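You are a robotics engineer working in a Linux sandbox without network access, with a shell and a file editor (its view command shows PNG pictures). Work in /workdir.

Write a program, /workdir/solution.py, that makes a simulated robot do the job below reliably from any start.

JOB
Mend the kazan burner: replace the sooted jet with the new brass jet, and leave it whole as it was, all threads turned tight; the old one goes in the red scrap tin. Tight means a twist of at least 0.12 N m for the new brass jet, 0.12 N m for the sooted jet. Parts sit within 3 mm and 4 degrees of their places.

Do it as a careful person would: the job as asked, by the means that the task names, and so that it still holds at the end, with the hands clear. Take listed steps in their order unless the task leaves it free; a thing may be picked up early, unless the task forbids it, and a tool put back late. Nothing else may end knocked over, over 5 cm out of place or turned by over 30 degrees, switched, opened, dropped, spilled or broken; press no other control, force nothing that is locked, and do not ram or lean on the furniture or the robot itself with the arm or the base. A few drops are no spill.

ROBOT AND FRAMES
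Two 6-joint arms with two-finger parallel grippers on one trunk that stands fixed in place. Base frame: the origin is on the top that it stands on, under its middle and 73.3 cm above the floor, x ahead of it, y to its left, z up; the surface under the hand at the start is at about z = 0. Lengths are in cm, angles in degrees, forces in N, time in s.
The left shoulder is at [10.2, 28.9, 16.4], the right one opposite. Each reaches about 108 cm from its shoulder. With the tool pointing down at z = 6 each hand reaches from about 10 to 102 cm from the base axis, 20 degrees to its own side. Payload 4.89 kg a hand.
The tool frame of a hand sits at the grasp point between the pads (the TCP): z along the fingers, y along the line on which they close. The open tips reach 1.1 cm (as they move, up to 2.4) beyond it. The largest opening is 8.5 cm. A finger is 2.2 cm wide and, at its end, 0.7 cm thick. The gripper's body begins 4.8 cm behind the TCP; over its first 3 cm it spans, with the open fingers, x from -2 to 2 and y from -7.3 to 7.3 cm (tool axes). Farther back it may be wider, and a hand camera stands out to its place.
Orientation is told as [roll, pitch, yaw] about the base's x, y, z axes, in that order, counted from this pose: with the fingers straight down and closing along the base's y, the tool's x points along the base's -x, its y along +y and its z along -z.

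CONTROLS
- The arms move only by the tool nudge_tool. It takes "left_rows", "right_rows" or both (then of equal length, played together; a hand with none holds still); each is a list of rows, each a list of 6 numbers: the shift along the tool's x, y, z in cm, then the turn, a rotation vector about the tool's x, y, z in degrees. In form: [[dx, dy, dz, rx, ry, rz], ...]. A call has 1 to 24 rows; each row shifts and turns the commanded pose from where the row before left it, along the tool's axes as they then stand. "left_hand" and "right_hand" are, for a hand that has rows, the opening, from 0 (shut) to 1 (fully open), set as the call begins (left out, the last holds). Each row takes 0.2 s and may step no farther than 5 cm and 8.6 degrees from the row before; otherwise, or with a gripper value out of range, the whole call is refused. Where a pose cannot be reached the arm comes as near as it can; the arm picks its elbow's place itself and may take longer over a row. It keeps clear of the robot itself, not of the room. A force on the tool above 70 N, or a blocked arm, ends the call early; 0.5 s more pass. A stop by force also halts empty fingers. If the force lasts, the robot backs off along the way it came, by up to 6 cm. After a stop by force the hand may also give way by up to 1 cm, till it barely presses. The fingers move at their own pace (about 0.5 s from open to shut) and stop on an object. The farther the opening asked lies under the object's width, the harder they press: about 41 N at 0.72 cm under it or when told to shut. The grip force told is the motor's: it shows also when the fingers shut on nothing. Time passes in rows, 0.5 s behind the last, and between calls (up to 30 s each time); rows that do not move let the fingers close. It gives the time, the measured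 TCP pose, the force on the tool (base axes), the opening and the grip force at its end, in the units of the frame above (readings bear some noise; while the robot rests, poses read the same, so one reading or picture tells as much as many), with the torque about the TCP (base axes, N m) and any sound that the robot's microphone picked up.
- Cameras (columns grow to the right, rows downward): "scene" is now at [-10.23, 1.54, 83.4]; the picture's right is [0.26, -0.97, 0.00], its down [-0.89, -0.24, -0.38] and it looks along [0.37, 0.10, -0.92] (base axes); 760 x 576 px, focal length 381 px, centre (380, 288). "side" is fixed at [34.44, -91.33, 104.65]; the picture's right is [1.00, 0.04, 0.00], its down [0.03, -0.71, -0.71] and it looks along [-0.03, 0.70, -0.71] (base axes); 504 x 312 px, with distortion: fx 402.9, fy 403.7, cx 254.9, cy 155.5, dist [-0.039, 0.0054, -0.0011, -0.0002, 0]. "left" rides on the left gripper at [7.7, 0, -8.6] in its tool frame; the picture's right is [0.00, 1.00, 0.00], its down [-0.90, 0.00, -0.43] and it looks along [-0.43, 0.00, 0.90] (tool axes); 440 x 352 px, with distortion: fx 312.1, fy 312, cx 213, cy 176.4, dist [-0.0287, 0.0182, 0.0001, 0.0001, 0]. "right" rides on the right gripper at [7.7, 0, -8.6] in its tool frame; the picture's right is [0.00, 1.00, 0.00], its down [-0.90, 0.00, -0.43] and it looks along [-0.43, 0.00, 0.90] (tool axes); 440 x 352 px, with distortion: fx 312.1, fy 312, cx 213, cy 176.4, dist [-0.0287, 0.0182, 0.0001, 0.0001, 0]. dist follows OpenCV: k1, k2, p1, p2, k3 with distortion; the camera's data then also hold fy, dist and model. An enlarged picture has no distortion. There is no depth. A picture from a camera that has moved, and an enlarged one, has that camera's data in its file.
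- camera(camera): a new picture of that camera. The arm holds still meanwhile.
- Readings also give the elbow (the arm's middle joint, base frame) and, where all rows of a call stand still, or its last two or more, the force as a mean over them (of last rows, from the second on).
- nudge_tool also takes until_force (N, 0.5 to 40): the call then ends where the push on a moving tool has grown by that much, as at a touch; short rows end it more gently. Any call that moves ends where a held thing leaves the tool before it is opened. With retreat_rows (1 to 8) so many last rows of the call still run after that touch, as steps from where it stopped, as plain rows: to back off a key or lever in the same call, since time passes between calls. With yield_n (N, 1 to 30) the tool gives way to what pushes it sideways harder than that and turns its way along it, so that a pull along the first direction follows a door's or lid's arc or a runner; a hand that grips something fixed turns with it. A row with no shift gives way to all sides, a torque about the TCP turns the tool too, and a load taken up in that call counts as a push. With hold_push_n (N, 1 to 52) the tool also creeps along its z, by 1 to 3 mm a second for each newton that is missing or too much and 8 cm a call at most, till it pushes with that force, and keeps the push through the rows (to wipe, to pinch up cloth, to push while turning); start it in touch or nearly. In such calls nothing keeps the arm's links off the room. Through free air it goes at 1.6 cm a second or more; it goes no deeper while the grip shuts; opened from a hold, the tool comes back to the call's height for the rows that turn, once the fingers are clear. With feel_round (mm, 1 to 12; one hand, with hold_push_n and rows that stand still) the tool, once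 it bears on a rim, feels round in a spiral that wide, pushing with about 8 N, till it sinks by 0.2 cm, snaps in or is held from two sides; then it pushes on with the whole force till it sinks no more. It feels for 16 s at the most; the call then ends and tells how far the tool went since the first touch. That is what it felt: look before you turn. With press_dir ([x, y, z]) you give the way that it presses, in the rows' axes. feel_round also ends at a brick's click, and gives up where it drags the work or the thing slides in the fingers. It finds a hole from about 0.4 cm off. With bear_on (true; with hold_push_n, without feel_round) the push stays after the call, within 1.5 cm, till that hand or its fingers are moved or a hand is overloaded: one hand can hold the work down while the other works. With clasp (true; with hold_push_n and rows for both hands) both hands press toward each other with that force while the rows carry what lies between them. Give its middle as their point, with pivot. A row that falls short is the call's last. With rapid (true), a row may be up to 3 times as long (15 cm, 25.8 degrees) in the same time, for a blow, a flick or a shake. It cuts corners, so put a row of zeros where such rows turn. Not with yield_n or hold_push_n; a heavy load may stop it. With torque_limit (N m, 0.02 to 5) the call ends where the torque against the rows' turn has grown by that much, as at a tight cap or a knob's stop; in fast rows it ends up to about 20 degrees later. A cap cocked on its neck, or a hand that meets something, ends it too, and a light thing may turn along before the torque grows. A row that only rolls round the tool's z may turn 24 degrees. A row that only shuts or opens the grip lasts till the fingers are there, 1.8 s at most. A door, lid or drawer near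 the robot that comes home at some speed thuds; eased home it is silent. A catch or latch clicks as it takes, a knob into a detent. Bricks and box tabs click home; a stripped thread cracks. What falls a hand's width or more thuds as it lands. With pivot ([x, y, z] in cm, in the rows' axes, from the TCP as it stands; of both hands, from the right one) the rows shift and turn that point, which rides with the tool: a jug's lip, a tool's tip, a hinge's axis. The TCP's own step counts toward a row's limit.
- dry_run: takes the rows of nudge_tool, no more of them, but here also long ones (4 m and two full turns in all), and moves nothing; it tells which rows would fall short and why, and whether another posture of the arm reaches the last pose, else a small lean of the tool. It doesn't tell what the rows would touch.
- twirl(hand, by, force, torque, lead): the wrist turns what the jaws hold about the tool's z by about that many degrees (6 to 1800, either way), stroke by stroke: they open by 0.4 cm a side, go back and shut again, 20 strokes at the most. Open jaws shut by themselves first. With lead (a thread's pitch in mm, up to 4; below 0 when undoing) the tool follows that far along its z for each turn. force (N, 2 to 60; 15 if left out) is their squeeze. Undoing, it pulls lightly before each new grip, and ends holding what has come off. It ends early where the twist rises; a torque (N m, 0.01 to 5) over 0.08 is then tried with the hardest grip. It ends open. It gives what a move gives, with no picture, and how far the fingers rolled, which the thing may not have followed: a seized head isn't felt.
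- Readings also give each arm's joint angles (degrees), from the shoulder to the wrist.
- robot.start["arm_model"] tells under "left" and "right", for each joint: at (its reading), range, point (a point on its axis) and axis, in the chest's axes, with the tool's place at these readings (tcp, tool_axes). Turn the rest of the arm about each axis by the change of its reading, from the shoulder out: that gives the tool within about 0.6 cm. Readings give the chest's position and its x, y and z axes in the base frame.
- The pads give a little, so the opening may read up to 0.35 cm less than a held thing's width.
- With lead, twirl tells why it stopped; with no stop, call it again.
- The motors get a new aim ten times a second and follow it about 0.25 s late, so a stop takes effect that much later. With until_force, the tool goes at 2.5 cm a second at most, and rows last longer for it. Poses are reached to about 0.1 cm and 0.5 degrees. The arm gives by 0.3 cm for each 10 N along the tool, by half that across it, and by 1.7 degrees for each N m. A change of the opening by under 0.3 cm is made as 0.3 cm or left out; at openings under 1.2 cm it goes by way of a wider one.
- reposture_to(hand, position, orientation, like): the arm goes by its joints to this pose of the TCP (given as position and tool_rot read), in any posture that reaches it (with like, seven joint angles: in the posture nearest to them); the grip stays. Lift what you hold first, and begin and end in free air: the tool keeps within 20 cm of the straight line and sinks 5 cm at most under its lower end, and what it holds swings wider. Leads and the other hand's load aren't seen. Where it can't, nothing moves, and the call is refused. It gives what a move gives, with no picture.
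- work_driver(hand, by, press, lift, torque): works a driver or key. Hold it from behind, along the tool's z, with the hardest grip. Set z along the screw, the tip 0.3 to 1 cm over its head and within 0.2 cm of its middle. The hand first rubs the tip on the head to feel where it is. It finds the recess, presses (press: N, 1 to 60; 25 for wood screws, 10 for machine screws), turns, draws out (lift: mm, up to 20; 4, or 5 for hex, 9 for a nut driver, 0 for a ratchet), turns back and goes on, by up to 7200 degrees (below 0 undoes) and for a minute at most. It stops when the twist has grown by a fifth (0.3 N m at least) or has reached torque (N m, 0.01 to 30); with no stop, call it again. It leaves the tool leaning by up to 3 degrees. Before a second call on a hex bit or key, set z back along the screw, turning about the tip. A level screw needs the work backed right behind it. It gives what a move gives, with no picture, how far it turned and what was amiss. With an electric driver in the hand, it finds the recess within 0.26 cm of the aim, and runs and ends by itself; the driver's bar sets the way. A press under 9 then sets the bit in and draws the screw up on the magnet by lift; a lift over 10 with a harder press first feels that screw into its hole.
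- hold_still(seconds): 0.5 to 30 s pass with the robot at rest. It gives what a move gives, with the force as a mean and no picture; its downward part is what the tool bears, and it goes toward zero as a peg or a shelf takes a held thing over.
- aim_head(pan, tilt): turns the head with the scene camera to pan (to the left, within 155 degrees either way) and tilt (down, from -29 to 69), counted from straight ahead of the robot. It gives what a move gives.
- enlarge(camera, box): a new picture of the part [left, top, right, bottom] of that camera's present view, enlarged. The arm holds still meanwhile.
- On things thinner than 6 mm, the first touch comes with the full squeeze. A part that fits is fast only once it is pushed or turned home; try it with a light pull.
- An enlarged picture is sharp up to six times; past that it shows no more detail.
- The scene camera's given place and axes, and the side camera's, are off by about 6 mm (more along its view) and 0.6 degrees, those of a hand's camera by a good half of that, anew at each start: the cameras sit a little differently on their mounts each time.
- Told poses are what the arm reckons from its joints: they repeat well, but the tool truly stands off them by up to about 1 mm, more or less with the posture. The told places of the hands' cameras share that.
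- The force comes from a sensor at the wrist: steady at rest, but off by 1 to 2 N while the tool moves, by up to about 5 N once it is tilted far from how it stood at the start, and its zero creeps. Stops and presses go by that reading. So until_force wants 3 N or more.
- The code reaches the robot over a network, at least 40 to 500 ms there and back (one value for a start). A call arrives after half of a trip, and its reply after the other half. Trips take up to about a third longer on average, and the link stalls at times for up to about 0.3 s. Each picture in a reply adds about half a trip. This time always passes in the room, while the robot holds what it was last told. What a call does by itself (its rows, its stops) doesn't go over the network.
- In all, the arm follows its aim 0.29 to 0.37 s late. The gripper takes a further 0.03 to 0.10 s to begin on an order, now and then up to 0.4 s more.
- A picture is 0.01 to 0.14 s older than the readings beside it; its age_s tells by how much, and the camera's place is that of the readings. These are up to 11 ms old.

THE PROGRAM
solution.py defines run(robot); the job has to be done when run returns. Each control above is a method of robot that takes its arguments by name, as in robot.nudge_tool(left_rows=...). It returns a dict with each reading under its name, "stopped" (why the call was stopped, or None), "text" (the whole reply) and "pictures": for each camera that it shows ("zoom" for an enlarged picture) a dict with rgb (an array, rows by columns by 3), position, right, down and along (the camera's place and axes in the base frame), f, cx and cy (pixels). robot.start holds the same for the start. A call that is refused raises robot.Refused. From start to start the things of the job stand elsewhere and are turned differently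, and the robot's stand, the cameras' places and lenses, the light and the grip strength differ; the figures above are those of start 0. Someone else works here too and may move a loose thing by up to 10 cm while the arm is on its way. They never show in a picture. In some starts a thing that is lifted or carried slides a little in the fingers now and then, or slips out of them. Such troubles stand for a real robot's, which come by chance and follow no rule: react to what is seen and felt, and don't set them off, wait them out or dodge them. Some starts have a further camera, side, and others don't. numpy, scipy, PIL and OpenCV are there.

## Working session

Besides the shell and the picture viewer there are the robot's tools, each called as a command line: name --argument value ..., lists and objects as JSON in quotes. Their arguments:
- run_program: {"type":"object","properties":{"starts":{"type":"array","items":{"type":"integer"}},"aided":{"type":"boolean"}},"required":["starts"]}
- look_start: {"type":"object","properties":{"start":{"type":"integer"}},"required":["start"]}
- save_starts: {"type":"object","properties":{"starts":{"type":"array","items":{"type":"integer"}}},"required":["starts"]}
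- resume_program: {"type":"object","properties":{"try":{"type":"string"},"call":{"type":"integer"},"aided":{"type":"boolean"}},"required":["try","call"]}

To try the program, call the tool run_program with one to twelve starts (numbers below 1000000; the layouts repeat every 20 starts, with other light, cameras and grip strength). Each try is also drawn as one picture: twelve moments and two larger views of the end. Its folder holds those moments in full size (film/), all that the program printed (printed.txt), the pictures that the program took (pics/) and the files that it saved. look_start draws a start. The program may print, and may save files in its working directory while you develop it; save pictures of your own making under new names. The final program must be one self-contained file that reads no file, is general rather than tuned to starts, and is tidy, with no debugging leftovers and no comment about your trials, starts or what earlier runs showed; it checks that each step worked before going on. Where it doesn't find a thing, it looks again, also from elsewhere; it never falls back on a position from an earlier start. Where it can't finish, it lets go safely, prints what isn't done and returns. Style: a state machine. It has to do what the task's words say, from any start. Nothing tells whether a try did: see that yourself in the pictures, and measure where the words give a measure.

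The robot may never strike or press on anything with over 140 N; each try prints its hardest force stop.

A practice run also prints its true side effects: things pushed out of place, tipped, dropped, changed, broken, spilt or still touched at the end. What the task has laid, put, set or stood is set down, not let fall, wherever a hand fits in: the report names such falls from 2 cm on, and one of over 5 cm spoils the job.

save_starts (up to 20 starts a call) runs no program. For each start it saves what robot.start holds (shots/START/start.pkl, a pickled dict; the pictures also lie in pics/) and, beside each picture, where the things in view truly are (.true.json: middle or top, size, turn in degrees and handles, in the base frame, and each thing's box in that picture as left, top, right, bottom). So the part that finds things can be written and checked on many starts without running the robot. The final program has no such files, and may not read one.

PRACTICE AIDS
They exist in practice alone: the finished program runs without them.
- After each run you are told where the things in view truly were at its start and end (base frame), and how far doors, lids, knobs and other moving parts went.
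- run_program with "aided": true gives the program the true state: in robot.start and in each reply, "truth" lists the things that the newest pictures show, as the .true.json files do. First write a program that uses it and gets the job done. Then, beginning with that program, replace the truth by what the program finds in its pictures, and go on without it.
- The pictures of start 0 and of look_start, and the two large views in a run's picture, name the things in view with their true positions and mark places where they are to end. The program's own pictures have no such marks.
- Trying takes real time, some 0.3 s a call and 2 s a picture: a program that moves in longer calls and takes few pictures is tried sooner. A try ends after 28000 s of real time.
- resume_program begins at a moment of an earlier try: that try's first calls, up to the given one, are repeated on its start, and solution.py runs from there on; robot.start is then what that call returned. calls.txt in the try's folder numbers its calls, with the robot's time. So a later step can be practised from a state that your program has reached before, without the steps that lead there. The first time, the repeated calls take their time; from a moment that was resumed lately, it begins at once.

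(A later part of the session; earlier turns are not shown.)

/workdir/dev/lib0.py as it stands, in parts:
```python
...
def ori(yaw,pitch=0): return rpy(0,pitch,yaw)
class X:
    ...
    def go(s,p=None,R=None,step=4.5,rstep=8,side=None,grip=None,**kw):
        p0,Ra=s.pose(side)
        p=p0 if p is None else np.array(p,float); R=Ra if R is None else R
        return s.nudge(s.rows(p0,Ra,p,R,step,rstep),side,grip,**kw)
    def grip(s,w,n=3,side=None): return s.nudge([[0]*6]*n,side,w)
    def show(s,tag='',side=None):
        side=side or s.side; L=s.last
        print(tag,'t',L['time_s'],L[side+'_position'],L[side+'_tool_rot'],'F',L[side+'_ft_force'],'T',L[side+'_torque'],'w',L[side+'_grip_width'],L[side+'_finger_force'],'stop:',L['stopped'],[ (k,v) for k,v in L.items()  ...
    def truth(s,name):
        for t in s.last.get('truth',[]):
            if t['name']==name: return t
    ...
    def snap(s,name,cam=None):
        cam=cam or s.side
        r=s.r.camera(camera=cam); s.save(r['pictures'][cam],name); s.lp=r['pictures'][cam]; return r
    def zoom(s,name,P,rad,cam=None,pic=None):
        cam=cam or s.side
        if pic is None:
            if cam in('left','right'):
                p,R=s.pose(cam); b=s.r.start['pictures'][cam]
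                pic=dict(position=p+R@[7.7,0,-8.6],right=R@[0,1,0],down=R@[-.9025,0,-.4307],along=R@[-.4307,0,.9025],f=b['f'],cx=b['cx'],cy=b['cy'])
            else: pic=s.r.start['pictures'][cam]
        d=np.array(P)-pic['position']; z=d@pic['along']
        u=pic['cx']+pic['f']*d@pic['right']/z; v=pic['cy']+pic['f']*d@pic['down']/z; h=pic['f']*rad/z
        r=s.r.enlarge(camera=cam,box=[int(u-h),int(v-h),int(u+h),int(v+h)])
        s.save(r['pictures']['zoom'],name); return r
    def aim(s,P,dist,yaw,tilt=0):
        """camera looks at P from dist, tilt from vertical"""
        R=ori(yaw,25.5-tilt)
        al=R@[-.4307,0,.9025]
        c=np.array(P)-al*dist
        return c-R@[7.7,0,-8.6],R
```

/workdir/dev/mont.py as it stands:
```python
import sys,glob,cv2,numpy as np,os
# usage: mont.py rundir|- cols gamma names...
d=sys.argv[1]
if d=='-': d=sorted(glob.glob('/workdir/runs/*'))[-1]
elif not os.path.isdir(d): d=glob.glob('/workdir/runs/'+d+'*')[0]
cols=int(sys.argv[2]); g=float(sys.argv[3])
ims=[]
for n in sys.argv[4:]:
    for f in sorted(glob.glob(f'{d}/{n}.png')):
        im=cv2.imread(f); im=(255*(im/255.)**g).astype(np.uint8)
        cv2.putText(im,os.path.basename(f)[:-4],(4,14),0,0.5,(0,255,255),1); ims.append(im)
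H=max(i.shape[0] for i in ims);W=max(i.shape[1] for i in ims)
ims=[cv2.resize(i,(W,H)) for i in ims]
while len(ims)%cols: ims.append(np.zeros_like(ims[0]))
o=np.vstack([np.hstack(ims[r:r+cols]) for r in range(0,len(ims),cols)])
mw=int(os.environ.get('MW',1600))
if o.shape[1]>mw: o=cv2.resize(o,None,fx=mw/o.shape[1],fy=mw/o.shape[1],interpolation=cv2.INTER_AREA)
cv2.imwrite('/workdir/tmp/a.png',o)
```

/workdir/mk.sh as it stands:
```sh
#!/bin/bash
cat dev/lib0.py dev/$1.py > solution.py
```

View /workdir/tmp/a.png

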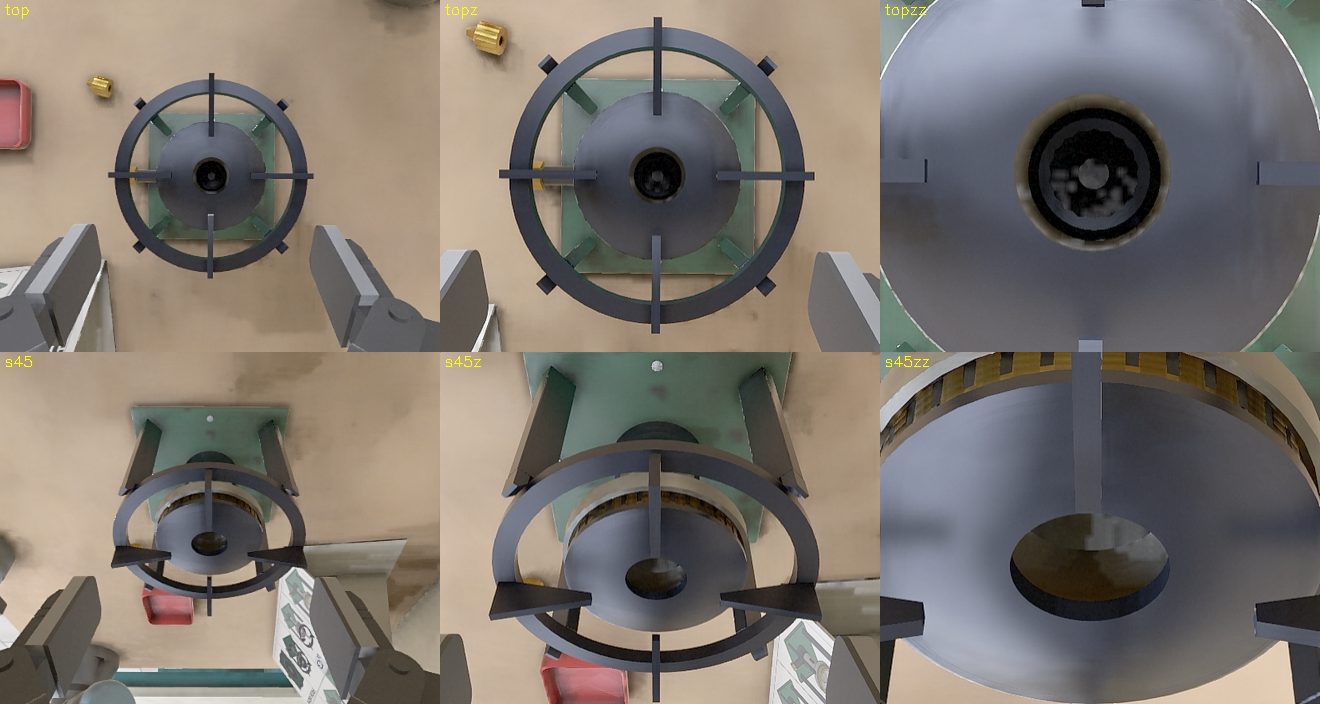

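```bash
cd /workdir; python3 - <<'E'
s=open('dev/lib0.py').read()
s=s.replace("box=[int(u-h),int(v-h),int(u+h),int(v+h)]","box=[max(0,int(u-h)),max(0,int(v-h)),min(W,int(u+h)),min(H,int(v+h))]").replace("        d=np.array(P)-pic","        H,W=s.r.start['pictures'][cam]['rgb'].shape[:2]\n        d=np.array(P)-pic")
open('dev/lib0.py','w').write(s)
E
cat > dev/e2.py <<'E'
def run(robot):
    x=X(robot)
    B=np.array(x.truth('burner head')['centre']); B[2]=0
    x.go([35,-14,42],ori(0),side='right')
    x.go([37,-12,22],ori(90,-40),side='right'); x.show('r',side='right')
    x.go([42,42,8],ori(0))
    for w in [8.5,6,4.5,3.5,2.4,1.3,0]:
        x.go([42,42,3.2],ori(0),grip=w); x.grip(w); x.show('pre')
        x.go([42,42,0],step=0.15,until_force=4); x.show(f'touch {w}')
        x.go([42,42,4],ori(0))
    x.go([42,42,25],grip=3.2)
    # ring rim at azimuth 112.5 ; closing radial
    az=112.5; u=np.array([np.cos(np.radians(az)),np.sin(np.radians(az)),0])
    G=B+8.3*u
    x.go(G+[0,0,22],ori(az-90)); 
    x.go(G+[0,0,13.2],step=1,until_force=5); x.show('at')
    x.zoom('r0',B+[0,0,12],12,cam='right'); x.snap('h0')
    x.grip(0,4); x.show('grip')
    x.zoom('r1',B+[0,0,12],12,cam='right')
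    x.go(G+[0,0,19],step=1); x.show('lift')
    x.last=robot.hold_still(seconds=1); x.show('still')
    x.zoom('r2',B+[0,0,14],12,cam='right'); r=x.snap('h2'); print(r['truth'])
    x.last=robot.hold_still(seconds=5); x.show('still')
    r=x.zoom('r3',B+[0,0,14],12,cam='right'); print(r['truth'])
E
./mk.sh e2
```

```text
(no output)
```

run_program --starts '[1]' --aided true

```text
start 1: the program ran to its end; ended at 71 s after 44 calls; force stops 0; side effects: gorelka ring is still touched; picture: runs/005_start1/film.png
truly, at the start (base frame, cm): burner head middle [37.0, 15.0, 6.9], turned -90.0 degrees; brass flame ring middle [37.0, 15.0, 10.9], turned -90.0 degrees; flame cap middle [37.0, 15.0, 11.8], turned -90.0 degrees; kazan support ring middle [37.0, 15.0, 13.5], turned -90.0 degrees; new brass jet middle [25.0, 0.0, 1.2], turned -105.0 degrees; gorelka scrap top [29.0, -15.0, 0.4], turned -90.0 degrees; leaflet middle [60.0, -19.1, 13.3], turned -84.0 degrees; red scrap tin middle [29.0, -15.0, 1.3], turned -90.0 degrees
truly, at the end (base frame, cm): burner head middle [37.0, 15.0, 6.9], turned -90.0 degrees; brass flame ring middle [37.0, 15.0, 10.9], turned -90.0 degrees; flame cap middle [37.0, 15.0, 11.8], turned -90.0 degrees; kazan support ring middle [37.2, 14.8, 16.2], turned -90.0 degrees; new brass jet middle [25.0, 0.0, 1.2], turned -105.0 degrees; gorelka scrap top [29.0, -15.0, 0.4], turned -90.0 degrees; red scrap tin middle [29.0, -15.0, 1.3], turned -90.0 degrees; leaflet middle [60.0, -19.1, 13.3], turned -84.0 degrees
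] F [-2.7, 5.6, 0.6] T [0.11, 0.04, -0.03] w 1.4 36.8 stop: None []
lift t 63.4 [33.83, 22.53, 19.06] [0.6, 0.1, 22.1] F [-0.2, -0.1, -3.8] T [0.24, 0.11, -0.05] w 1.56 36.9 stop: None []
still t 65.0 [33.9, 22.54, 19.04] [0.3, 0.1, 22.0] F [0.0, -0.1, -3.6] T [0.21, 0.17, -0.1] w 1.56 36.9 stop: None []
[{'name': 'burner head', 'centre': [37.0, 15.0, 6.9], 'size': [11.2, 11.2, 7.8], 'yaw': -90.0, 'tilt': 0, 'foot_top_z': [3.0, 10.8]}, {'name': 'brass flame ring', 'centre': [37.0, 15.0, 10.9], 'size': [10.0, 10.0, 1.8], 'yaw': -90.0, 'tilt': 0, 'foot_top_z': [10.0, 11.8]}, {'name': 'flame cap', 'centre': [37.0, 15.0, 11.8], 'size': [10.6, 10.6, 1.3], 'yaw': -90.0, 'tilt': 0, 'foot_top_z': [11.1, 12.4]}, {'name': 'kazan support ring', 'centre': [37.2, 14.8, 16.2], 'size': [18.4, 18.4, 3.4], 'yaw': -90.0, 'tilt': 21, 'foot_top_z': [10.8, 21.6]}, {'name': 'new brass jet', 'centre': [25.0, 0.0, 1.2], 'size': [2.4, 2.4, 3.0], 'yaw': -105.0, 'tilt': 90, 'foot_top_z': [0.0, 2.4]}, {'name': 'gorelka scrap', 'top': [29.0, -15.0, 0.4], 'size': [10.4, 8.4], 'yaw': -90.0}, {'name': 'red scrap tin', 'centre': [29.0, -15.0, 1.3], 'size': [11.0, 9.0, 2.5], 'yaw': -90.0, 'tilt': 0, 'foot_top_z': [0.0, 2.5]}, {'name': 'leaflet', 'centre': [60.0, -19.1, 13.3], 'size': [42.0, 19.3, 26.5], 'yaw': -84.0, 'tilt': 0, 'foot_top_z': [0.0, 26.5]}]
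still t 71.0 [33.9, 22.54, 19.04] [0.3, 0.0, 22.0] F [0.0, -0.3, -3.7] T [0.22, 0.15, -0.1] w 1.56 36.8 stop: None []
[{'name': 'burner head', 'centre': [37.0, 15.0, 6.9], 'size': [11.2, 11.2, 7.8], 'yaw': -90.0, 'tilt': 0, 'foot_top_z': [3.0, 10.8]}, {'name': 'brass flame ring', 'centre': [37.0, 15.0, 10.9], 'size': [10.0, 10.0, 1.8], 'yaw': -90.0, 'tilt': 0, 'foot_top_z': [10.0, 11.8]}, {'name': 'flame cap', 'centre': [37.0, 15.0, 11.8], 'size': [10.6, 10.6, 1.3], 'yaw': -90.0, 'tilt': 0, 'foot_top_z': [11.1, 12.4]}, {'name': 'kazan support ring', 'centre': [37.2, 14.8, 16.2], 'size': [18.4, 18.4, 3.4], 'yaw': -90.0, 'tilt': 21, 'foot_top_z': [10.8, 21.6]}, {'name': 'new brass jet', 'centre': [25.0, 0.0, 1.2], 'size': [2.4, 2.4, 3.0], 'yaw': -105.0, 'tilt': 90, 'foot_top_z': [0.0, 2.4]}, {'name': 'gorelka scrap', 'top': [29.0, -15.0, 0.4], 'size': [10.4, 8.4], 'yaw': -90.0}, {'name': 'red scrap tin', 'centre': [29.0, -15.0, 1.3], 'size': [11.0, 9.0, 2.5], 'yaw': -90.0, 'tilt': 0, 'foot_top_z': [0.0, 2.5]}, {'name': 'leaflet', 'centre': [60.0, -19.1, 13.3], 'size': [42.0, 19.3, 26.5], 'yaw': -84.0, 'tilt': 0, 'foot_top_z': [0.0, 26.5]}]
```

```bash
cd /workdir; head -16 $(ls -d runs/* | tail -1)/printed.txt; python3 dev/mont.py - 3 0.6 r0 r1 r2 h0 h2 r3
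```

```text
r t 5.3 [37.03, -11.91, 21.99] [0.1, -40.2, 89.9] F [-0.9, -0.4, 0.2] T [-0.01, -0.11, -0.07] w 8.53 0.0 stop: None []
pre t 10.1 [41.96, 42.01, 3.29] [0.1, 0.0, -0.1] F [0.3, 0.1, 0.6] T [0.01, 0.03, -0.01] w 8.53 0.1 stop: None []
touch 8.5 t 14.0 [42.09, 42.0, 1.09] [0.1, 0.0, -0.1] F [0.0, 0.6, 1.2] T [-0.07, 0.02, 0.02] w 8.53 0.0 stop: stopped in row 17 (left hand): the force on the tool changed by as much as was asked; the commanded pose now lies on the row's line, as far along as the tool got []
pre t 17.8 [42.01, 41.95, 3.25] [0.1, 0.0, 0.5] F [0.2, -0.3, 0.4] T [0.06, 0.03, 0.0] w 6.03 0.0 stop: None []
touch 6 t 20.6 [42.05, 41.98, 1.9] [0.1, 0.0, 0.5] F [0.2, -0.2, 1.1] T [0.03, 0.01, 0.01] w 6.03 0.1 stop: stopped in row 11 (left hand): the force on the tool changed by as much as was asked; the commanded pose now lies on the row's line, as far along as the tool got []
pre t 24.4 [41.96, 42.01, 3.19] [0.1, 0.0, 0.0] F [0.3, 0.8, 0.8] T [-0.11, 0.04, 0.03] w 4.52 0.2 stop: None []
touch 4.5 t 26.9 [41.96, 42.03, 2.19] [0.1, 0.0, 0.0] F [0.2, 0.1, 1.4] T [-0.01, 0.02, 0.02] w 4.52 0.0 stop: stopped in row 9 (left hand): the force on the tool changed by as much as was asked; the commanded pose now lies on the row's line, as far along as the tool got []
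pre t 30.7 [42.0, 41.98, 3.22] [0.1, -0.1, -0.1] F [0.2, 0.2, 0.9] T [-0.02, 0.03, -0.01] w 3.51 0.0 stop: None []
touch 3.5 t 32.9 [41.99, 41.96, 2.31] [0.1, 0.0, -0.1] F [1.0, 0.2, 1.3] T [-0.01, 0.11, -0.02] w 3.51 0.0 stop: stopped in row 8 (left hand): the force on the tool changed by as much as was asked; the commanded pose now lies on the row's line, as far along as the tool got []
pre t 36.1 [41.95, 42.02, 3.24] [0.1, -0.2, -0.1] F [0.4, 0.1, 1.0] T [-0.02, 0.06, -0.01] w 2.44 0.1 stop: None []
touch 2.4 t 38.3 [41.98, 42.01, 2.38] [0.1, -0.2, -0.1] F [0.3, 0.1, 1.3] T [-0.01, 0.02, 0.0] w 2.44 0.0 stop: stopped in row 8 (left hand): the force on the tool changed by as much as was asked; the commanded pose now lies on the row's line, as far along as the tool got []
pre t 42.2 [41.98, 41.94, 3.19] [-0.1, 0.2, -0.1] F [0.9, -0.2, 0.3] T [0.04, 0.15, 0.0] w 1.33 0.0 stop: None []
touch 1.3 t 44.4 [42.02, 42.02, 2.45] [0.0, 0.2, -0.1] F [0.1, 0.6, 0.6] T [-0.08, 0.03, 0.0] w 1.33 0.0 stop: stopped in row 8 (left hand): the force on the tool changed by as much as was asked; the commanded pose now lies on the row's line, as far along as the tool got []
pre t 48.2 [42.01, 42.02, 3.16] [0.0, 0.0, -0.1] F [0.0, -0.2, 0.2] T [0.02, 0.01, -0.02] w 0.0 26.7 stop: None []
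touch 0 t 50.4 [42.01, 42.03, 2.38] [0.0, 0.0, -0.1] F [0.1, 0.2, 1.2] T [-0.03, 0.0, -0.01] w 0.0 27.1 stop: stopped in row 8 (left hand): the force on the tool changed by as much as was asked; the commanded pose now lies on the row's line, as far along as the tool got []
at t 59.0 [33.91, 22.64, 13.29] [0.2, 0.1, 22.2] F [0.1, 0.7, 0.4] T [-0.09, 0.0, 0.01] w 3.2 0.0 stop: None []
```

View /workdir/tmp/a.png

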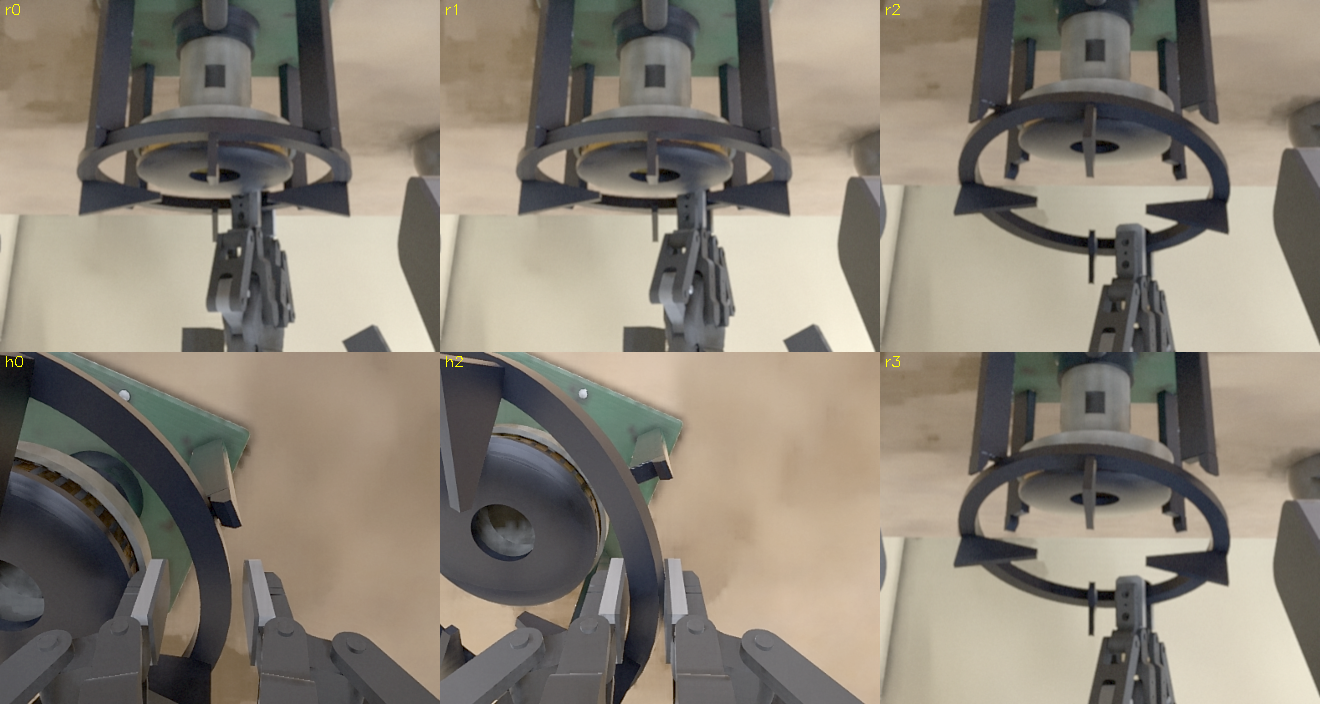

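```bash
cd /workdir; cat >> dev/lib0.py <<'E'
def tr(x,*names,cam='right'):
    r=x.r.camera(camera=cam)
    for t in r['truth']:
        if any(n in t['name'] for n in names): print('   ',t['name'],t.get('centre'),t['yaw'],t.get('tilt'),t.get('foot_top_z'))
    return r
E
cat > dev/e3.py <<'E'
def run(robot):
    x=X(robot)
    B=np.array(x.truth('burner head')['centre']); B[2]=0
    x.go([35,-14,42],ori(0),side='right')
    x.go([37,-12,22],ori(90,-40),side='right')
    G=B+[-6.0,0,0]
    x.go(G+[0,0,25],ori(0),grip=2.0)
    x.go(G+[0,0,14.9],step=1,until_force=5); x.show('at')
    x.snap('h0')
    x.grip(0,4); x.show('grip')
    x.go(G+[0,0,20],step=1); x.show('lift')
    x.zoom('r2',B+[0,0,14],12,cam='right'); tr(x,'support')
    x.last=robot.hold_still(seconds=5); x.show('still'); tr(x,'support'); x.snap('h2')
    x.go(G+[15,25,20],step=3); tr(x,'support',cam='left')
    x.go(G+[15,25,3.6],step=3); tr(x,'support',cam='left')
    x.go(G+[15,25,2],step=.2,until_force=7); x.show('down'); tr(x,'support',cam='left')
    x.grip(2.0); x.go(G+[15,25,22]); 
    # cap: closing along y, one finger in hole
    G=B+[0,3.5,0]
    x.go(G+[0,0,22],ori(0),grip=5.2)
    x.go(G+[0,0,13.45],step=1,until_force=5); x.show('at')
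    x.snap('h3'); x.zoom('r3',B+[0,0,12],7,cam='right')
    x.grip(0,4); x.show('grip');x.zoom('r4',B+[0,0,12],7,cam='right')
    x.go(G+[0,0,20],step=1); x.show('lift'); tr(x,'cap','flame ring','head');x.zoom('r5',B+[0,0,16],7,cam='right');x.snap('h5')
    x.last=robot.hold_still(seconds=5); x.show('still'); tr(x,'cap')
    x.go([32,40,20],step=3);x.go([32,40,3.2],step=3)
    x.go([32,40,1.5],step=.2,until_force=5); x.show('down'); tr(x,'cap',cam='left')
    x.grip(5.2); x.go([32,40,22]); 
    G=B+[0,4.55,0]
    x.go(G+[0,0,22],ori(0),grip=2.4)
    x.go(G+[0,0,13.3],step=1,until_force=5); x.show('at')
    x.snap('h6'); x.zoom('r6',B+[0,0,11],7,cam='right')
    x.grip(0,4); x.show('grip')
    x.go(G+[0,0,20],step=1); x.show('lift'); tr(x,'flame ring','head');x.zoom('r7',B+[0,0,15],7,cam='right');x.snap('h7')
    x.last=robot.hold_still(seconds=5); x.show('still'); tr(x,'flame ring')
    x.go([32,54,20],step=3);x.go([32,54,4],step=3)
    x.go([32,54,1.5],step=.2,until_force=5); x.show('down'); tr(x,'flame ring',cam='left')
    x.grip(2.4); x.go([32,54,25]); 
    p,R=x.aim([B[0],B[1],10],24,0); x.go(p,R,grip=8.5); x.zoom('t1',[B[0],B[1],10],7); x.zoom('r8',B+[0,0,7],7,cam='right')
E
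./mk.sh e3
```

```text
(no output)
```

run_program --starts '[1]' --aided true

```text
start 1: the program ran to its end; ended at 90 s after 58 calls; force stops 0; side effects: none; picture: runs/006_start1/film.png
truly, at the start (base frame, cm): burner head middle [37.0, 15.0, 6.9], turned -90.0 degrees; brass flame ring middle [37.0, 15.0, 10.9], turned -90.0 degrees; flame cap middle [37.0, 15.0, 11.8], turned -90.0 degrees; kazan support ring middle [37.0, 15.0, 13.5], turned -90.0 degrees; new brass jet middle [25.0, 0.0, 1.2], turned -105.0 degrees; gorelka scrap top [29.0, -15.0, 0.4], turned -90.0 degrees; leaflet middle [60.0, -19.1, 13.3], turned -84.0 degrees; red scrap tin middle [29.0, -15.0, 1.3], turned -90.0 degrees
truly, at the end (base frame, cm): burner head middle [37.0, 15.0, 6.9], turned -86.0 degrees; brass flame ring middle [32.0, 49.5, 0.9], turned -85.0 degrees; flame cap middle [32.2, 36.7, 1.3], turned -86.0 degrees; kazan support ring middle [40.6, 26.9, 2.2], turned -113.0 degrees; new brass jet middle [25.0, 0.0, 1.2], turned -105.0 degrees; gorelka scrap top [29.0, -15.0, 0.4], turned -90.0 degrees; red scrap tin middle [29.0, -15.0, 1.3], turned -90.0 degrees; leaflet middle [60.0, -19.1, 13.3], turned -84.0 degrees
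ring [37.0, 14.9, 18.6] -90.0 0 [16.9, 20.4]
    kazan support ring [40.6, 26.9, 2.3] -113.0 3 [-0.1, 4.7]
    kazan support ring [40.6, 26.9, 2.2] -113.0 3 [-0.1, 4.5]
down t 29.9 [45.99, 39.97, 2.42] [-0.2, 0.1, 0.0] F [1.2, -0.2, 1.0] T [0.01, 0.09, -0.01] w 0.0 29.4 stop: stopped in row 8 (left hand): the force on the tool changed by as much as was asked; the commanded pose now lies on the row's line, as far along as the tool got []
    kazan support ring [40.6, 26.9, 2.2] -113.0 3 [-0.1, 4.5]
at t 39.4 [36.96, 18.52, 13.44] [-0.2, 0.0, 0.0] F [0.1, 0.3, 0.5] T [-0.03, 0.04, -0.01] w 5.2 0.1 stop: None []
grip t 41.6 [36.96, 18.52, 13.51] [-0.1, 0.0, -0.1] F [-0.2, 0.4, 0.2] T [-0.01, -0.01, 0.0] w 3.87 36.6 stop: None []
lift t 44.0 [37.04, 18.53, 19.92] [0.1, 0.0, 0.0] F [0.3, 0.5, -3.7] T [0.05, 0.06, -0.03] w 3.87 37.0 stop: None []
    burner head [37.0, 15.0, 6.9] -86.0 0 [3.0, 10.8]
    brass flame ring [37.0, 15.0, 10.9] -85.0 0 [10.0, 11.8]
    flame cap [37.1, 15.2, 18.2] -86.0 0 [17.5, 18.9]
still t 50.1 [37.05, 18.54, 19.91] [-0.1, 0.1, 0.0] F [0.4, 0.3, -3.6] T [0.08, 0.06, -0.03] w 3.87 36.4 stop: None []
    flame cap [37.1, 15.2, 18.2] -86.0 0 [17.5, 18.9]
down t 55.8 [32.08, 40.1, 3.39] [-0.8, 0.1, -0.5] F [0.1, 2.2, 1.5] T [-0.26, 0.02, -0.05] w 3.87 36.7 stop: stopped in row 3 (left hand): the force on the tool changed by as much as was asked; the commanded pose now lies on the row's line, as far along as the tool got []
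    flame cap [32.1, 36.7, 1.8] -86.0 2 [0.9, 2.7]
at t 65.0 [37.08, 19.57, 13.38] [0.0, -0.1, -0.1] F [0.0, -0.3, 0.4] T [0.04, 0.01, -0.02] w 2.44 0.1 stop: None []
grip t 67.2 [37.07, 19.57, 13.38] [0.0, -0.1, -0.1] F [0.0, -0.2, 0.5] T [0.03, 0.02, -0.05] w 0.81 36.2 stop: None []
lift t 69.3 [37.03, 19.62, 20.01] [-0.1, 0.1, -0.1] F [0.2, 0.0, -2.6] T [0.11, 0.02, -0.05] w 0.81 36.4 stop: None []
    burner head [37.0, 15.0, 6.9] -86.0 0 [3.0, 10.8]
    brass flame ring [36.9, 15.0, 17.5] -85.0 0 [16.6, 18.5]
still t 75.5 [37.02, 19.62, 19.99] [0.0, 0.1, -0.1] F [0.1, -0.1, -2.6] T [0.14, 0.01, -0.06] w 0.81 37.0 stop: None []
    brass flame ring [36.9, 15.0, 17.5] -85.0 0 [16.6, 18.4]
down t 82.6 [32.01, 54.05, 3.39] [-0.1, 0.2, -0.1] F [0.4, 0.1, -2.2] T [0.1, 0.02, -0.01] w 0.81 36.0 stop: stopped in row 6 (left hand): the force on the tool changed by as much as was asked; the commanded pose now lies on the row's line, as far along as the tool got []
    brass flame ring [32.0, 49.4, 0.9] -85.0 0 [0.0, 1.8]
```

```bash
cd /workdir; cut -c1-150 $(ls -d runs/* | tail -1)/printed.txt; python3 dev/mont.py - 4 0.6 h0 r2 h3 r3 r4 r5 h5 h6 r7 h7 t1 r8
```

```text
at t 12.5 [31.0, 15.0, 14.93] [0.0, 0.1, 0.0] F [-0.2, 0.0, 0.6] T [-0.01, -0.04, 0.02] w 1.95 0.2 stop: None []
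grip t 14.5 [30.98, 15.01, 14.92] [0.0, 0.0, 0.0] F [-0.6, 0.0, 0.0] T [0.06, -0.05, -0.01] w 0.47 34.8 stop: None []
lift t 16.6 [30.99, 14.96, 20.04] [0.1, 0.3, 0.0] F [0.4, 0.5, -5.4] T [-0.09, 0.37, 0.0] w 0.47 34.7 stop: None []
    kazan support ring [37.0, 14.9, 18.6] -90.0 0 [16.9, 20.4]
still t 22.5 [31.0, 14.95, 20.05] [0.2, 0.2, 0.0] F [0.3, 0.3, -5.4] T [-0.07, 0.38, -0.01] w 0.47 34.6 stop: None []
    kazan support ring [37.0, 14.9, 18.6] -90.0 0 [16.9, 20.4]
    kazan support ring [40.6, 26.9, 2.3] -113.0 3 [-0.1, 4.7]
    kazan support ring [40.6, 26.9, 2.2] -113.0 3 [-0.1, 4.5]
down t 29.9 [45.99, 39.97, 2.42] [-0.2, 0.1, 0.0] F [1.2, -0.2, 1.0] T [0.01, 0.09, -0.01] w 0.0 29.4 stop: stopped in row 8 (left hand): the force on
    kazan support ring [40.6, 26.9, 2.2] -113.0 3 [-0.1, 4.5]
at t 39.4 [36.96, 18.52, 13.44] [-0.2, 0.0, 0.0] F [0.1, 0.3, 0.5] T [-0.03, 0.04, -0.01] w 5.2 0.1 stop: None []
grip t 41.6 [36.96, 18.52, 13.51] [-0.1, 0.0, -0.1] F [-0.2, 0.4, 0.2] T [-0.01, -0.01, 0.0] w 3.87 36.6 stop: None []
lift t 44.0 [37.04, 18.53, 19.92] [0.1, 0.0, 0.0] F [0.3, 0.5, -3.7] T [0.05, 0.06, -0.03] w 3.87 37.0 stop: None []
    burner head [37.0, 15.0, 6.9] -86.0 0 [3.0, 10.8]
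    brass flame ring [37.0, 15.0, 10.9] -85.0 0 [10.0, 11.8]
    flame cap [37.1, 15.2, 18.2] -86.0 0 [17.5, 18.9]
still t 50.1 [37.05, 18.54, 19.91] [-0.1, 0.1, 0.0] F [0.4, 0.3, -3.6] T [0.08, 0.06, -0.03] w 3.87 36.4 stop: None []
    flame cap [37.1, 15.2, 18.2] -86.0 0 [17.5, 18.9]
down t 55.8 [32.08, 40.1, 3.39] [-0.8, 0.1, -0.5] F [0.1, 2.2, 1.5] T [-0.26, 0.02, -0.05] w 3.87 36.7 stop: stopped in row 3 (left hand): the force o
    flame cap [32.1, 36.7, 1.8] -86.0 2 [0.9, 2.7]
at t 65.0 [37.08, 19.57, 13.38] [0.0, -0.1, -0.1] F [0.0, -0.3, 0.4] T [0.04, 0.01, -0.02] w 2.44 0.1 stop: None []
grip t 67.2 [37.07, 19.57, 13.38] [0.0, -0.1, -0.1] F [0.0, -0.2, 0.5] T [0.03, 0.02, -0.05] w 0.81 36.2 stop: None []
lift t 69.3 [37.03, 19.62, 20.01] [-0.1, 0.1, -0.1] F [0.2, 0.0, -2.6] T [0.11, 0.02, -0.05] w 0.81 36.4 stop: None []
    burner head [37.0, 15.0, 6.9] -86.0 0 [3.0, 10.8]
    brass flame ring [36.9, 15.0, 17.5] -85.0 0 [16.6, 18.5]
still t 75.5 [37.02, 19.62, 19.99] [0.0, 0.1, -0.1] F [0.1, -0.1, -2.6] T [0.14, 0.01, -0.06] w 0.81 37.0 stop: None []
    brass flame ring [36.9, 15.0, 17.5] -85.0 0 [16.6, 18.4]
down t 82.6 [32.01, 54.05, 3.39] [-0.1, 0.2, -0.1] F [0.4, 0.1, -2.2] T [0.1, 0.02, -0.01] w 0.81 36.0 stop: stopped in row 6 (left hand): the force o
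    brass flame ring [32.0, 49.4, 0.9] -85.0 0 [0.0, 1.8]
```

View /workdir/tmp/a.png

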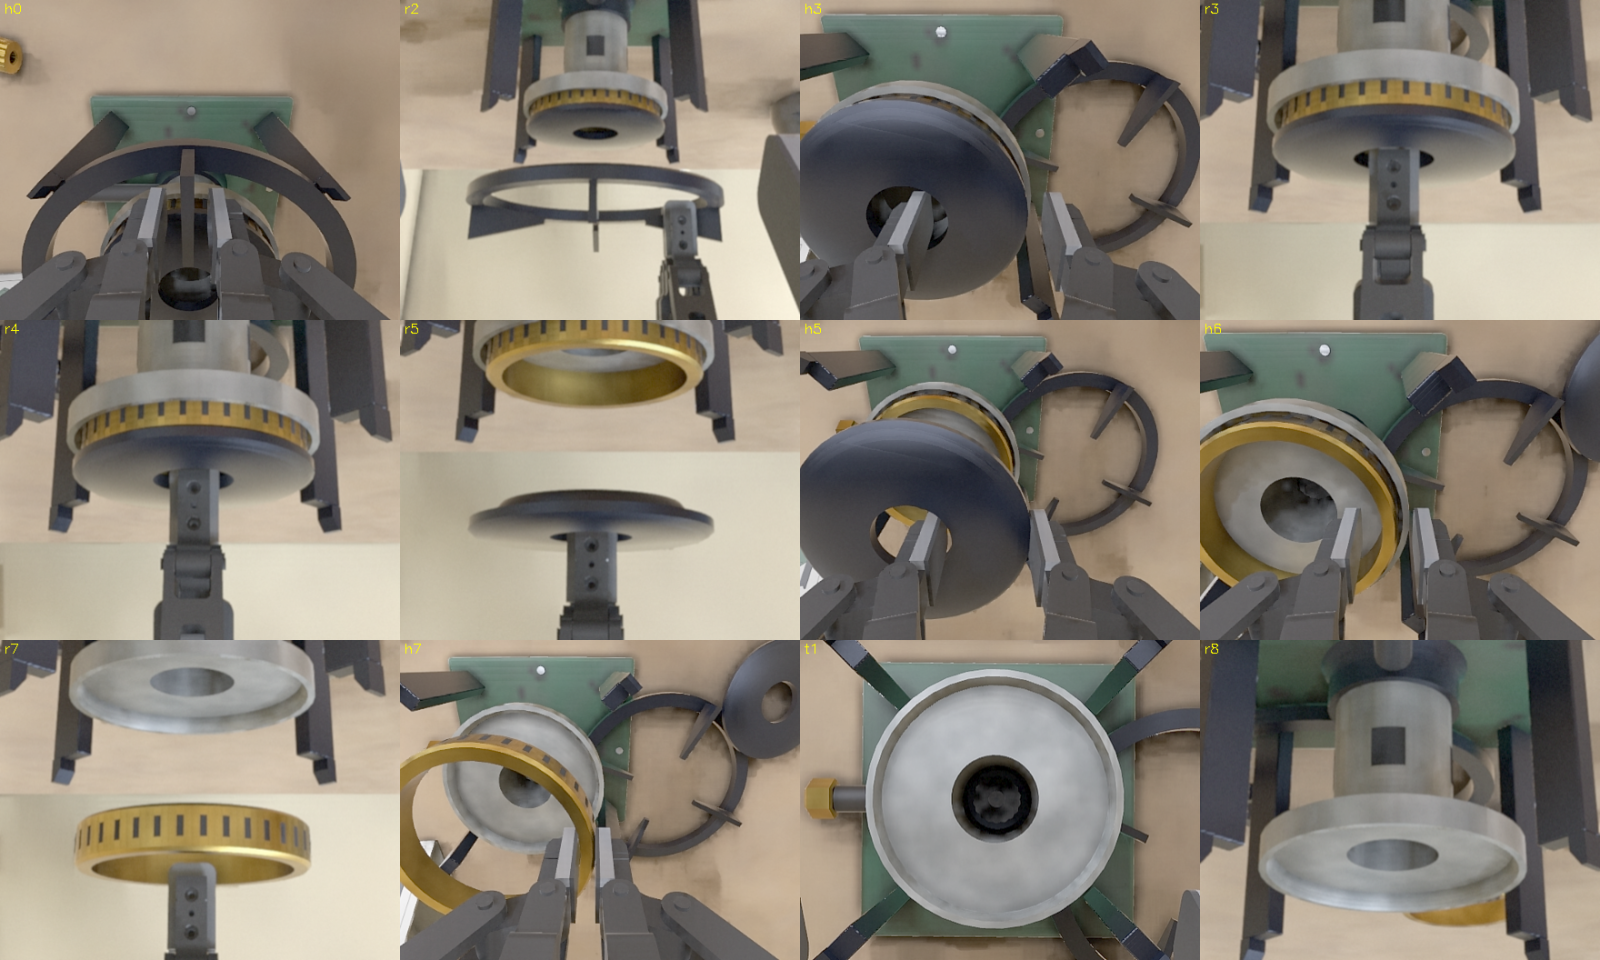

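```bash
cd /workdir; cat > dev/e4.py <<'E'
def run(robot):
    x=X(robot)
    B=np.array(x.truth('burner head')['centre']); B[2]=0
    x.go([30,-30,42],ori(0),side='right')
    G=B+[-6.0,0,0]
    x.go(G+[0,0,25],ori(0),grip=2.0)
    x.go(G+[0,0,14.9],step=1,until_force=5)
    x.grip(0,4); x.show('grip')
    x.go(G+[0,0,18],step=1); x.show('lift'); tr(x,'support',cam='left')
    for k in range(2):
        for P in [G+[15,25,18],G+[0,0,18]]:
            r=x.go(P,step=3); x.show('carry'); tr(x,'support',cam='left')
            if r['stopped']:
                print(r['text']); return
E
./mk.sh e4
```

```text
(no output)
```

run_program --starts '[1,2,5,21]' --aided true

```text
start 1: the program ran to its end; ended at 25 s after 14 calls; force stops 0; side effects: gorelka ring is still touched; picture: runs/007_start1/film.png
truly, at the start (base frame, cm): burner head middle [37.0, 15.0, 6.9], turned -90.0 degrees; brass flame ring middle [37.0, 15.0, 10.9], turned -90.0 degrees; flame cap middle [37.0, 15.0, 11.8], turned -90.0 degrees; kazan support ring middle [37.0, 15.0, 13.5], turned -90.0 degrees; new brass jet middle [25.0, 0.0, 1.2], turned -105.0 degrees; gorelka scrap top [29.0, -15.0, 0.4], turned -90.0 degrees; leaflet middle [60.0, -19.1, 13.3], turned -84.0 degrees; red scrap tin middle [29.0, -15.0, 1.3], turned -90.0 degrees
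truly, at the end (base frame, cm): burner head middle [37.0, 15.0, 6.9], turned -90.0 degrees; brass flame ring middle [37.0, 15.0, 10.9], turned -90.0 degrees; flame cap middle [37.0, 15.0, 11.8], turned -90.0 degrees; kazan support ring middle [37.0, 14.9, 16.6], turned -90.0 degrees; new brass jet middle [25.0, 0.0, 1.2], turned -105.0 degrees; gorelka scrap top [29.0, -15.0, 0.4], turned -90.0 degrees; red scrap tin middle [29.0, -15.0, 1.3], turned -90.0 degrees
grip t 11.7 [30.99, 14.96, 14.96] [0.0, 0.0, 0.0] F [-1.1, 0.0, 0.7] T [0.04, -0.15, -0.01] w 0.47 35.1 stop: None []
lift t 13.2 [30.99, 14.98, 17.93] [0.0, 0.7, -0.1] F [0.2, -0.3, -5.6] T [0.06, 0.37, -0.02] w 0.47 34.8 stop: None []
    kazan support ring [37.0, 14.9, 16.4] -90.0 1 [14.6, 18.2]
carry t 16.1 [45.97, 40.03, 18.25] [0.2, 0.2, -0.1] F [0.3, -0.2, -5.1] T [0.04, 0.38, -0.01] w 0.47 34.6 stop: None []
    kazan support ring [52.0, 40.0, 16.8] -90.0 0 [15.0, 18.5]
carry t 18.9 [31.09, 14.88, 18.09] [0.1, 0.2, -0.1] F [0.5, 0.4, -5.6] T [-0.07, 0.42, -0.02] w 0.47 34.3 stop: None []
    kazan support ring [37.1, 14.8, 16.6] -90.0 0 [14.8, 18.4]
carry t 21.8 [45.99, 40.11, 17.96] [0.2, 0.2, -0.1] F [0.1, 0.0, -5.0] T [-0.01, 0.34, -0.01] w 0.47 35.2 stop: None []
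    kazan support ring [52.0, 40.1, 16.5] -90.0 1 [14.7, 18.3]
carry t 24.6 [31.05, 14.9, 18.07] [0.1, 0.2, -0.1] F [0.4, 0.7, -5.3] T [-0.1, 0.41, -0.03] w 0.47 35.3 stop: None []
    kazan support ring [37.0, 14.9, 16.6] -90.0 1 [14.8, 18.4]

start 2: the program ran to its end; ended at 25 s after 12 calls; force stops 0; side effects: none; picture: runs/007_start2/film.png
truly, at the start (base frame, cm): burner head middle [37.0, 15.0, 6.9], turned -90.0 degrees; brass flame ring middle [37.0, 15.0, 10.9], turned -90.0 degrees; flame cap middle [37.0, 15.0, 11.8], turned -90.0 degrees; kazan support ring middle [37.0, 15.0, 13.5], turned -90.0 degrees; new brass jet middle [27.5, -3.7, 1.2], turned 153.0 degrees; gorelka scrap top [29.0, -15.0, 0.4], turned -90.0 degrees; leaflet middle [65.1, 1.1, 13.3], turned -93.0 degrees
truly, at the end (base frame, cm): burner head middle [36.3, 15.2, 7.3], turned -88.0 degrees; brass flame ring middle [35.6, 15.6, 11.2], turned -86.0 degrees; flame cap middle [35.3, 15.7, 12.1], turned -84.0 degrees; kazan support ring middle [29.7, 18.7, 8.7], turned -112.0 degrees; new brass jet middle [27.5, -3.7, 1.2], turned 153.0 degrees; sooted jet middle [37.0, 15.0, 6.1], turned -90.0 degrees; gorelka scrap top [29.0, -15.0, 0.4], turned -90.0 degrees; leaflet middle [65.1, 1.1, 13.3], turned -93.0 degrees; red scrap tin middle [29.0, -15.0, 1.3], turned -90.0 degrees
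grip t 13.3 [31.07, 14.95, 14.98] [0.0, -0.1, 0.1] F [-1.4, 0.3, 0.0] T [0.03, -0.29, 0.03] w 0.48 38.7 stop: None []
lift t 15.2 [31.02, 15.07, 18.03] [-0.1, 0.2, 0.0] F [0.3, 0.0, -5.5] T [0.0, 0.35, -0.01] w 0.48 38.2 stop: None []
    kazan support ring [36.9, 15.1, 16.6] -90.0 0 [14.8, 18.3]
carry t 18.6 [46.01, 39.91, 18.14] [-0.1, 0.1, 0.0] F [0.2, -0.4, -5.8] T [0.05, 0.35, -0.01] w 0.48 38.3 stop: None []
    kazan support ring [51.9, 39.9, 16.7] -90.0 0 [14.9, 18.4]
carry t 22.0 [30.92, 15.02, 17.92] [0.0, -0.2, 0.1] F [0.1, 0.3, -5.1] T [-0.05, 0.28, 0.0] w 0.48 38.8 stop: None []
    kazan support ring [36.8, 15.0, 15.0] -90.0 13 [11.3, 18.8]
carry t 24.1 [37.49, 25.79, 17.92] [-0.1, 0.0, -0.2] F [-0.1, 0.1, 0.2] T [0.0, -0.04, 0.01] w 0.0 28.8 stop: stopped in row 5 (left hand): the held thing left the tool; the commanded pose is now the measured one []
    kazan support ring [29.7, 18.7, 8.7] -112.0 60 [-0.8, 18.1]
time_s: 24.1
left_position: [37.49, 25.79, 17.92]
left_tool_rot: [-0.1, 0.0, -0.2]
left_ft_force: [-0.1, 0.1, 0.2]
left_torque: [0.0, -0.04, 0.01]
left_grip_width: 0.0
left_finger_force: 28.8
left_joint angles: [4.9, -18.8, 0.0, 130.5, 111.8, 89.9, 4.7]
left_elbow: [-7.68, 42.48, 56.6]
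right_position: [30.09, -29.98, 42.06]
right_tool_rot: [0.0, 0.0, 0.0]
right_ft_force: [0.3, 0.3, -0.8]
right_torque: [-0.06, 0.05, 0.01]
right_grip_width: 8.53
right_finger_force: 0.0
right_joint angles: [-3.4, -33.1, 0.0, 101.8, 68.7, 90.0, -3.4]
right_elbow: [-17.1, -39.9, 52.0]
left joints allow a turn about the tool's z of: [180.0, -170.0]
chest position: [-0.01, 0.01, 16.41]
chest axes: [[1.0, 0.0, 0.0], [0.0, 1.0, 0.0], [0.0, 0.0, 1.0]]
stopped in row 5 (left hand): the held thing left the tool; the commanded pose is now the measured one

start 5: the program ran to its end; ended at 28 s after 14 calls; force stops 0; side effects: gorelka ring is still touched; picture: runs/007_start5/film.png
truly, at the start (base frame, cm): burner head middle [37.0, 15.0, 6.9], turned -90.0 degrees; brass flame ring middle [37.0, 15.0, 10.9], turned -90.0 degrees; flame cap middle [37.0, 15.0, 11.8], turned -90.0 degrees; kazan support ring middle [37.0, 15.0, 13.5], turned -90.0 degrees; new brass jet middle [13.4, 4.7, 1.2], turned 82.0 degrees; gorelka scrap top [30.4, -10.1, 0.4], turned 175.0 degrees; leaflet middle [64.3, -15.6, 13.3], turned -85.0 degrees; red scrap tin middle [30.4, -10.1, 1.3], turned 175.0 degrees
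truly, at the end (base frame, cm): burner head middle [37.0, 15.0, 6.9], turned -90.0 degrees; brass flame ring middle [37.0, 15.0, 10.9], turned -90.0 degrees; flame cap middle [37.0, 15.0, 11.8], turned -90.0 degrees; kazan support ring middle [37.0, 14.9, 16.5], turned -90.0 degrees; new brass jet middle [13.4, 4.7, 1.2], turned 82.0 degrees; gorelka scrap top [30.4, -10.1, 0.4], turned 175.0 degrees; red scrap tin middle [30.4, -10.1, 1.3], turned 175.0 degrees
grip t 12.3 [31.03, 14.99, 14.95] [0.0, -0.1, 0.1] F [-0.1, 0.2, 1.4] T [0.02, 0.35, -0.01] w 0.48 42.1 stop: None []
lift t 14.0 [31.01, 15.01, 17.98] [0.1, 0.2, 0.0] F [-0.6, 0.4, -6.4] T [-0.05, 0.25, 0.0] w 0.48 41.8 stop: None []
    kazan support ring [37.0, 15.0, 16.5] -90.0 0 [14.7, 18.2]
carry t 17.3 [45.96, 39.98, 18.01] [0.0, 0.2, 0.0] F [-0.4, 0.1, -5.9] T [-0.01, 0.27, 0.0] w 0.48 42.0 stop: None []
    kazan support ring [51.9, 40.0, 16.5] -90.0 0 [14.8, 18.3]
carry t 20.7 [30.96, 14.97, 17.88] [0.0, 0.2, 0.1] F [-0.4, 0.3, -5.9] T [-0.04, 0.29, 0.0] w 0.48 42.1 stop: None []
    kazan support ring [36.9, 15.0, 16.4] -90.0 0 [14.6, 18.2]
carry t 24.0 [46.05, 40.02, 18.08] [0.0, 0.2, 0.0] F [-0.5, -0.4, -5.6] T [0.06, 0.25, 0.0] w 0.48 41.9 stop: None []
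    kazan support ring [52.0, 40.0, 16.6] -90.0 1 [14.8, 18.4]
carry t 27.5 [31.04, 14.92, 18.01] [0.0, 0.2, 0.1] F [-0.3, 0.2, -5.6] T [-0.02, 0.3, 0.01] w 0.48 41.5 stop: None []
    kazan support ring [37.0, 14.9, 16.5] -90.0 1 [14.7, 18.3]

start 21: the program ran to its end; ended at 24 s after 14 calls; force stops 0; side effects: gorelka ring is still touched; picture: runs/007_start21/film.png
truly, at the start (base frame, cm): burner head middle [37.0, 15.0, 6.9], turned -90.0 degrees; brass flame ring middle [37.0, 15.0, 10.9], turned -90.0 degrees; flame cap middle [37.0, 15.0, 11.8], turned -90.0 degrees; kazan support ring middle [37.0, 15.0, 13.5], turned -90.0 degrees; new brass jet middle [25.0, 0.0, 1.2], turned -105.0 degrees; gorelka scrap top [29.0, -15.0, 0.4], turned -90.0 degrees; leaflet middle [60.0, -19.1, 13.3], turned -84.0 degrees; red scrap tin middle [29.0, -15.0, 1.3], turned -90.0 degrees
truly, at the end (base frame, cm): burner head middle [37.0, 15.0, 6.9], turned -90.0 degrees; brass flame ring middle [37.0, 15.0, 10.9], turned -90.0 degrees; flame cap middle [37.0, 15.0, 11.8], turned -90.0 degrees; kazan support ring middle [38.7, 16.6, 15.3], turned -84.0 degrees; new brass jet middle [25.0, 0.0, 1.2], turned -105.0 degrees; gorelka scrap top [29.0, -15.0, 0.4], turned -90.0 degrees; red scrap tin middle [29.0, -15.0, 1.3], turned -90.0 degrees
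grip t 11.4 [30.99, 15.05, 14.99] [0.0, 0.0, 0.0] F [-3.9, 1.7, 9.3] T [-0.03, 0.26, -0.02] w 0.49 37.6 stop: None []
lift t 12.8 [31.02, 15.11, 17.94] [0.2, 0.4, 0.0] F [-0.2, 0.1, -6.3] T [-0.01, 0.29, 0.0] w 0.49 38.0 stop: None []
    kazan support ring [37.0, 15.1, 16.4] -90.0 0 [14.6, 18.2]
carry t 15.5 [46.03, 40.06, 18.01] [-0.1, -0.1, 0.1] F [-0.1, -0.5, -5.9] T [0.06, 0.28, 0.03] w 0.49 38.5 stop: None []
    kazan support ring [52.0, 40.0, 16.5] -90.0 0 [14.8, 18.3]
carry t 18.4 [30.88, 14.95, 18.0] [-0.1, -0.1, 0.1] F [-0.2, -0.3, -5.5] T [0.03, 0.3, 0.0] w 0.49 38.3 stop: None []
    kazan support ring [36.9, 15.0, 16.5] -90.0 0 [14.8, 18.3]
carry t 21.1 [46.12, 39.95, 18.02] [-0.1, -0.1, 0.1] F [0.0, -0.7, -6.1] T [0.12, 0.33, 0.0] w 0.49 37.8 stop: None []
    kazan support ring [52.1, 39.9, 16.1] -90.0 4 [13.7, 18.5]
carry t 23.9 [31.94, 15.76, 17.91] [1.8, -2.5, 2.0] F [38.1, 25.1, -14.1] T [0.84, -0.61, 0.95] w 0.68 39.7 stop: None []
    kazan support ring [38.7, 16.6, 15.3] -84.0 9 [11.9, 18.7]
```

```bash
cd /workdir; cat > dev/e5.py <<'E'
def run(robot):
    x=X(robot)
    B=np.array(x.truth('burner head')['centre']); B[2]=0
    x.go([30,-30,42],ori(0),side='right')
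    G=B+[0,6.6,0]
    x.go(G+[0,0,25],ori(0),grip=6.4)
    x.go(G+[0,0,14.5],step=1,until_force=5);x.show('at'); x.snap('h0')
    x.grip(0,4); x.show('grip'); x.snap('h1')
    x.go(G+[0,0,19],step=1); x.show('lift'); tr(x,'support',cam='left')
    for k in range(2):
        for P in [G+[10,22,19],G+[0,0,19]]:
            r=x.go(P,step=3); x.show('carry'); tr(x,'support',cam='left')
            if r['stopped']: return
E
./mk.sh e5
cat > dev/pr.sh <<'E'
#!/bin/bash
# print the logs of the last call
n=$(ls /workdir/runs | tail -1 | cut -d_ -f1)
for d in /workdir/runs/${1:-$n}_*; do echo "== $d"; cut -c1-${2:-170} $d/printed.txt; done
E
chmod +x dev/pr.sh
```

```text
(no output)
```

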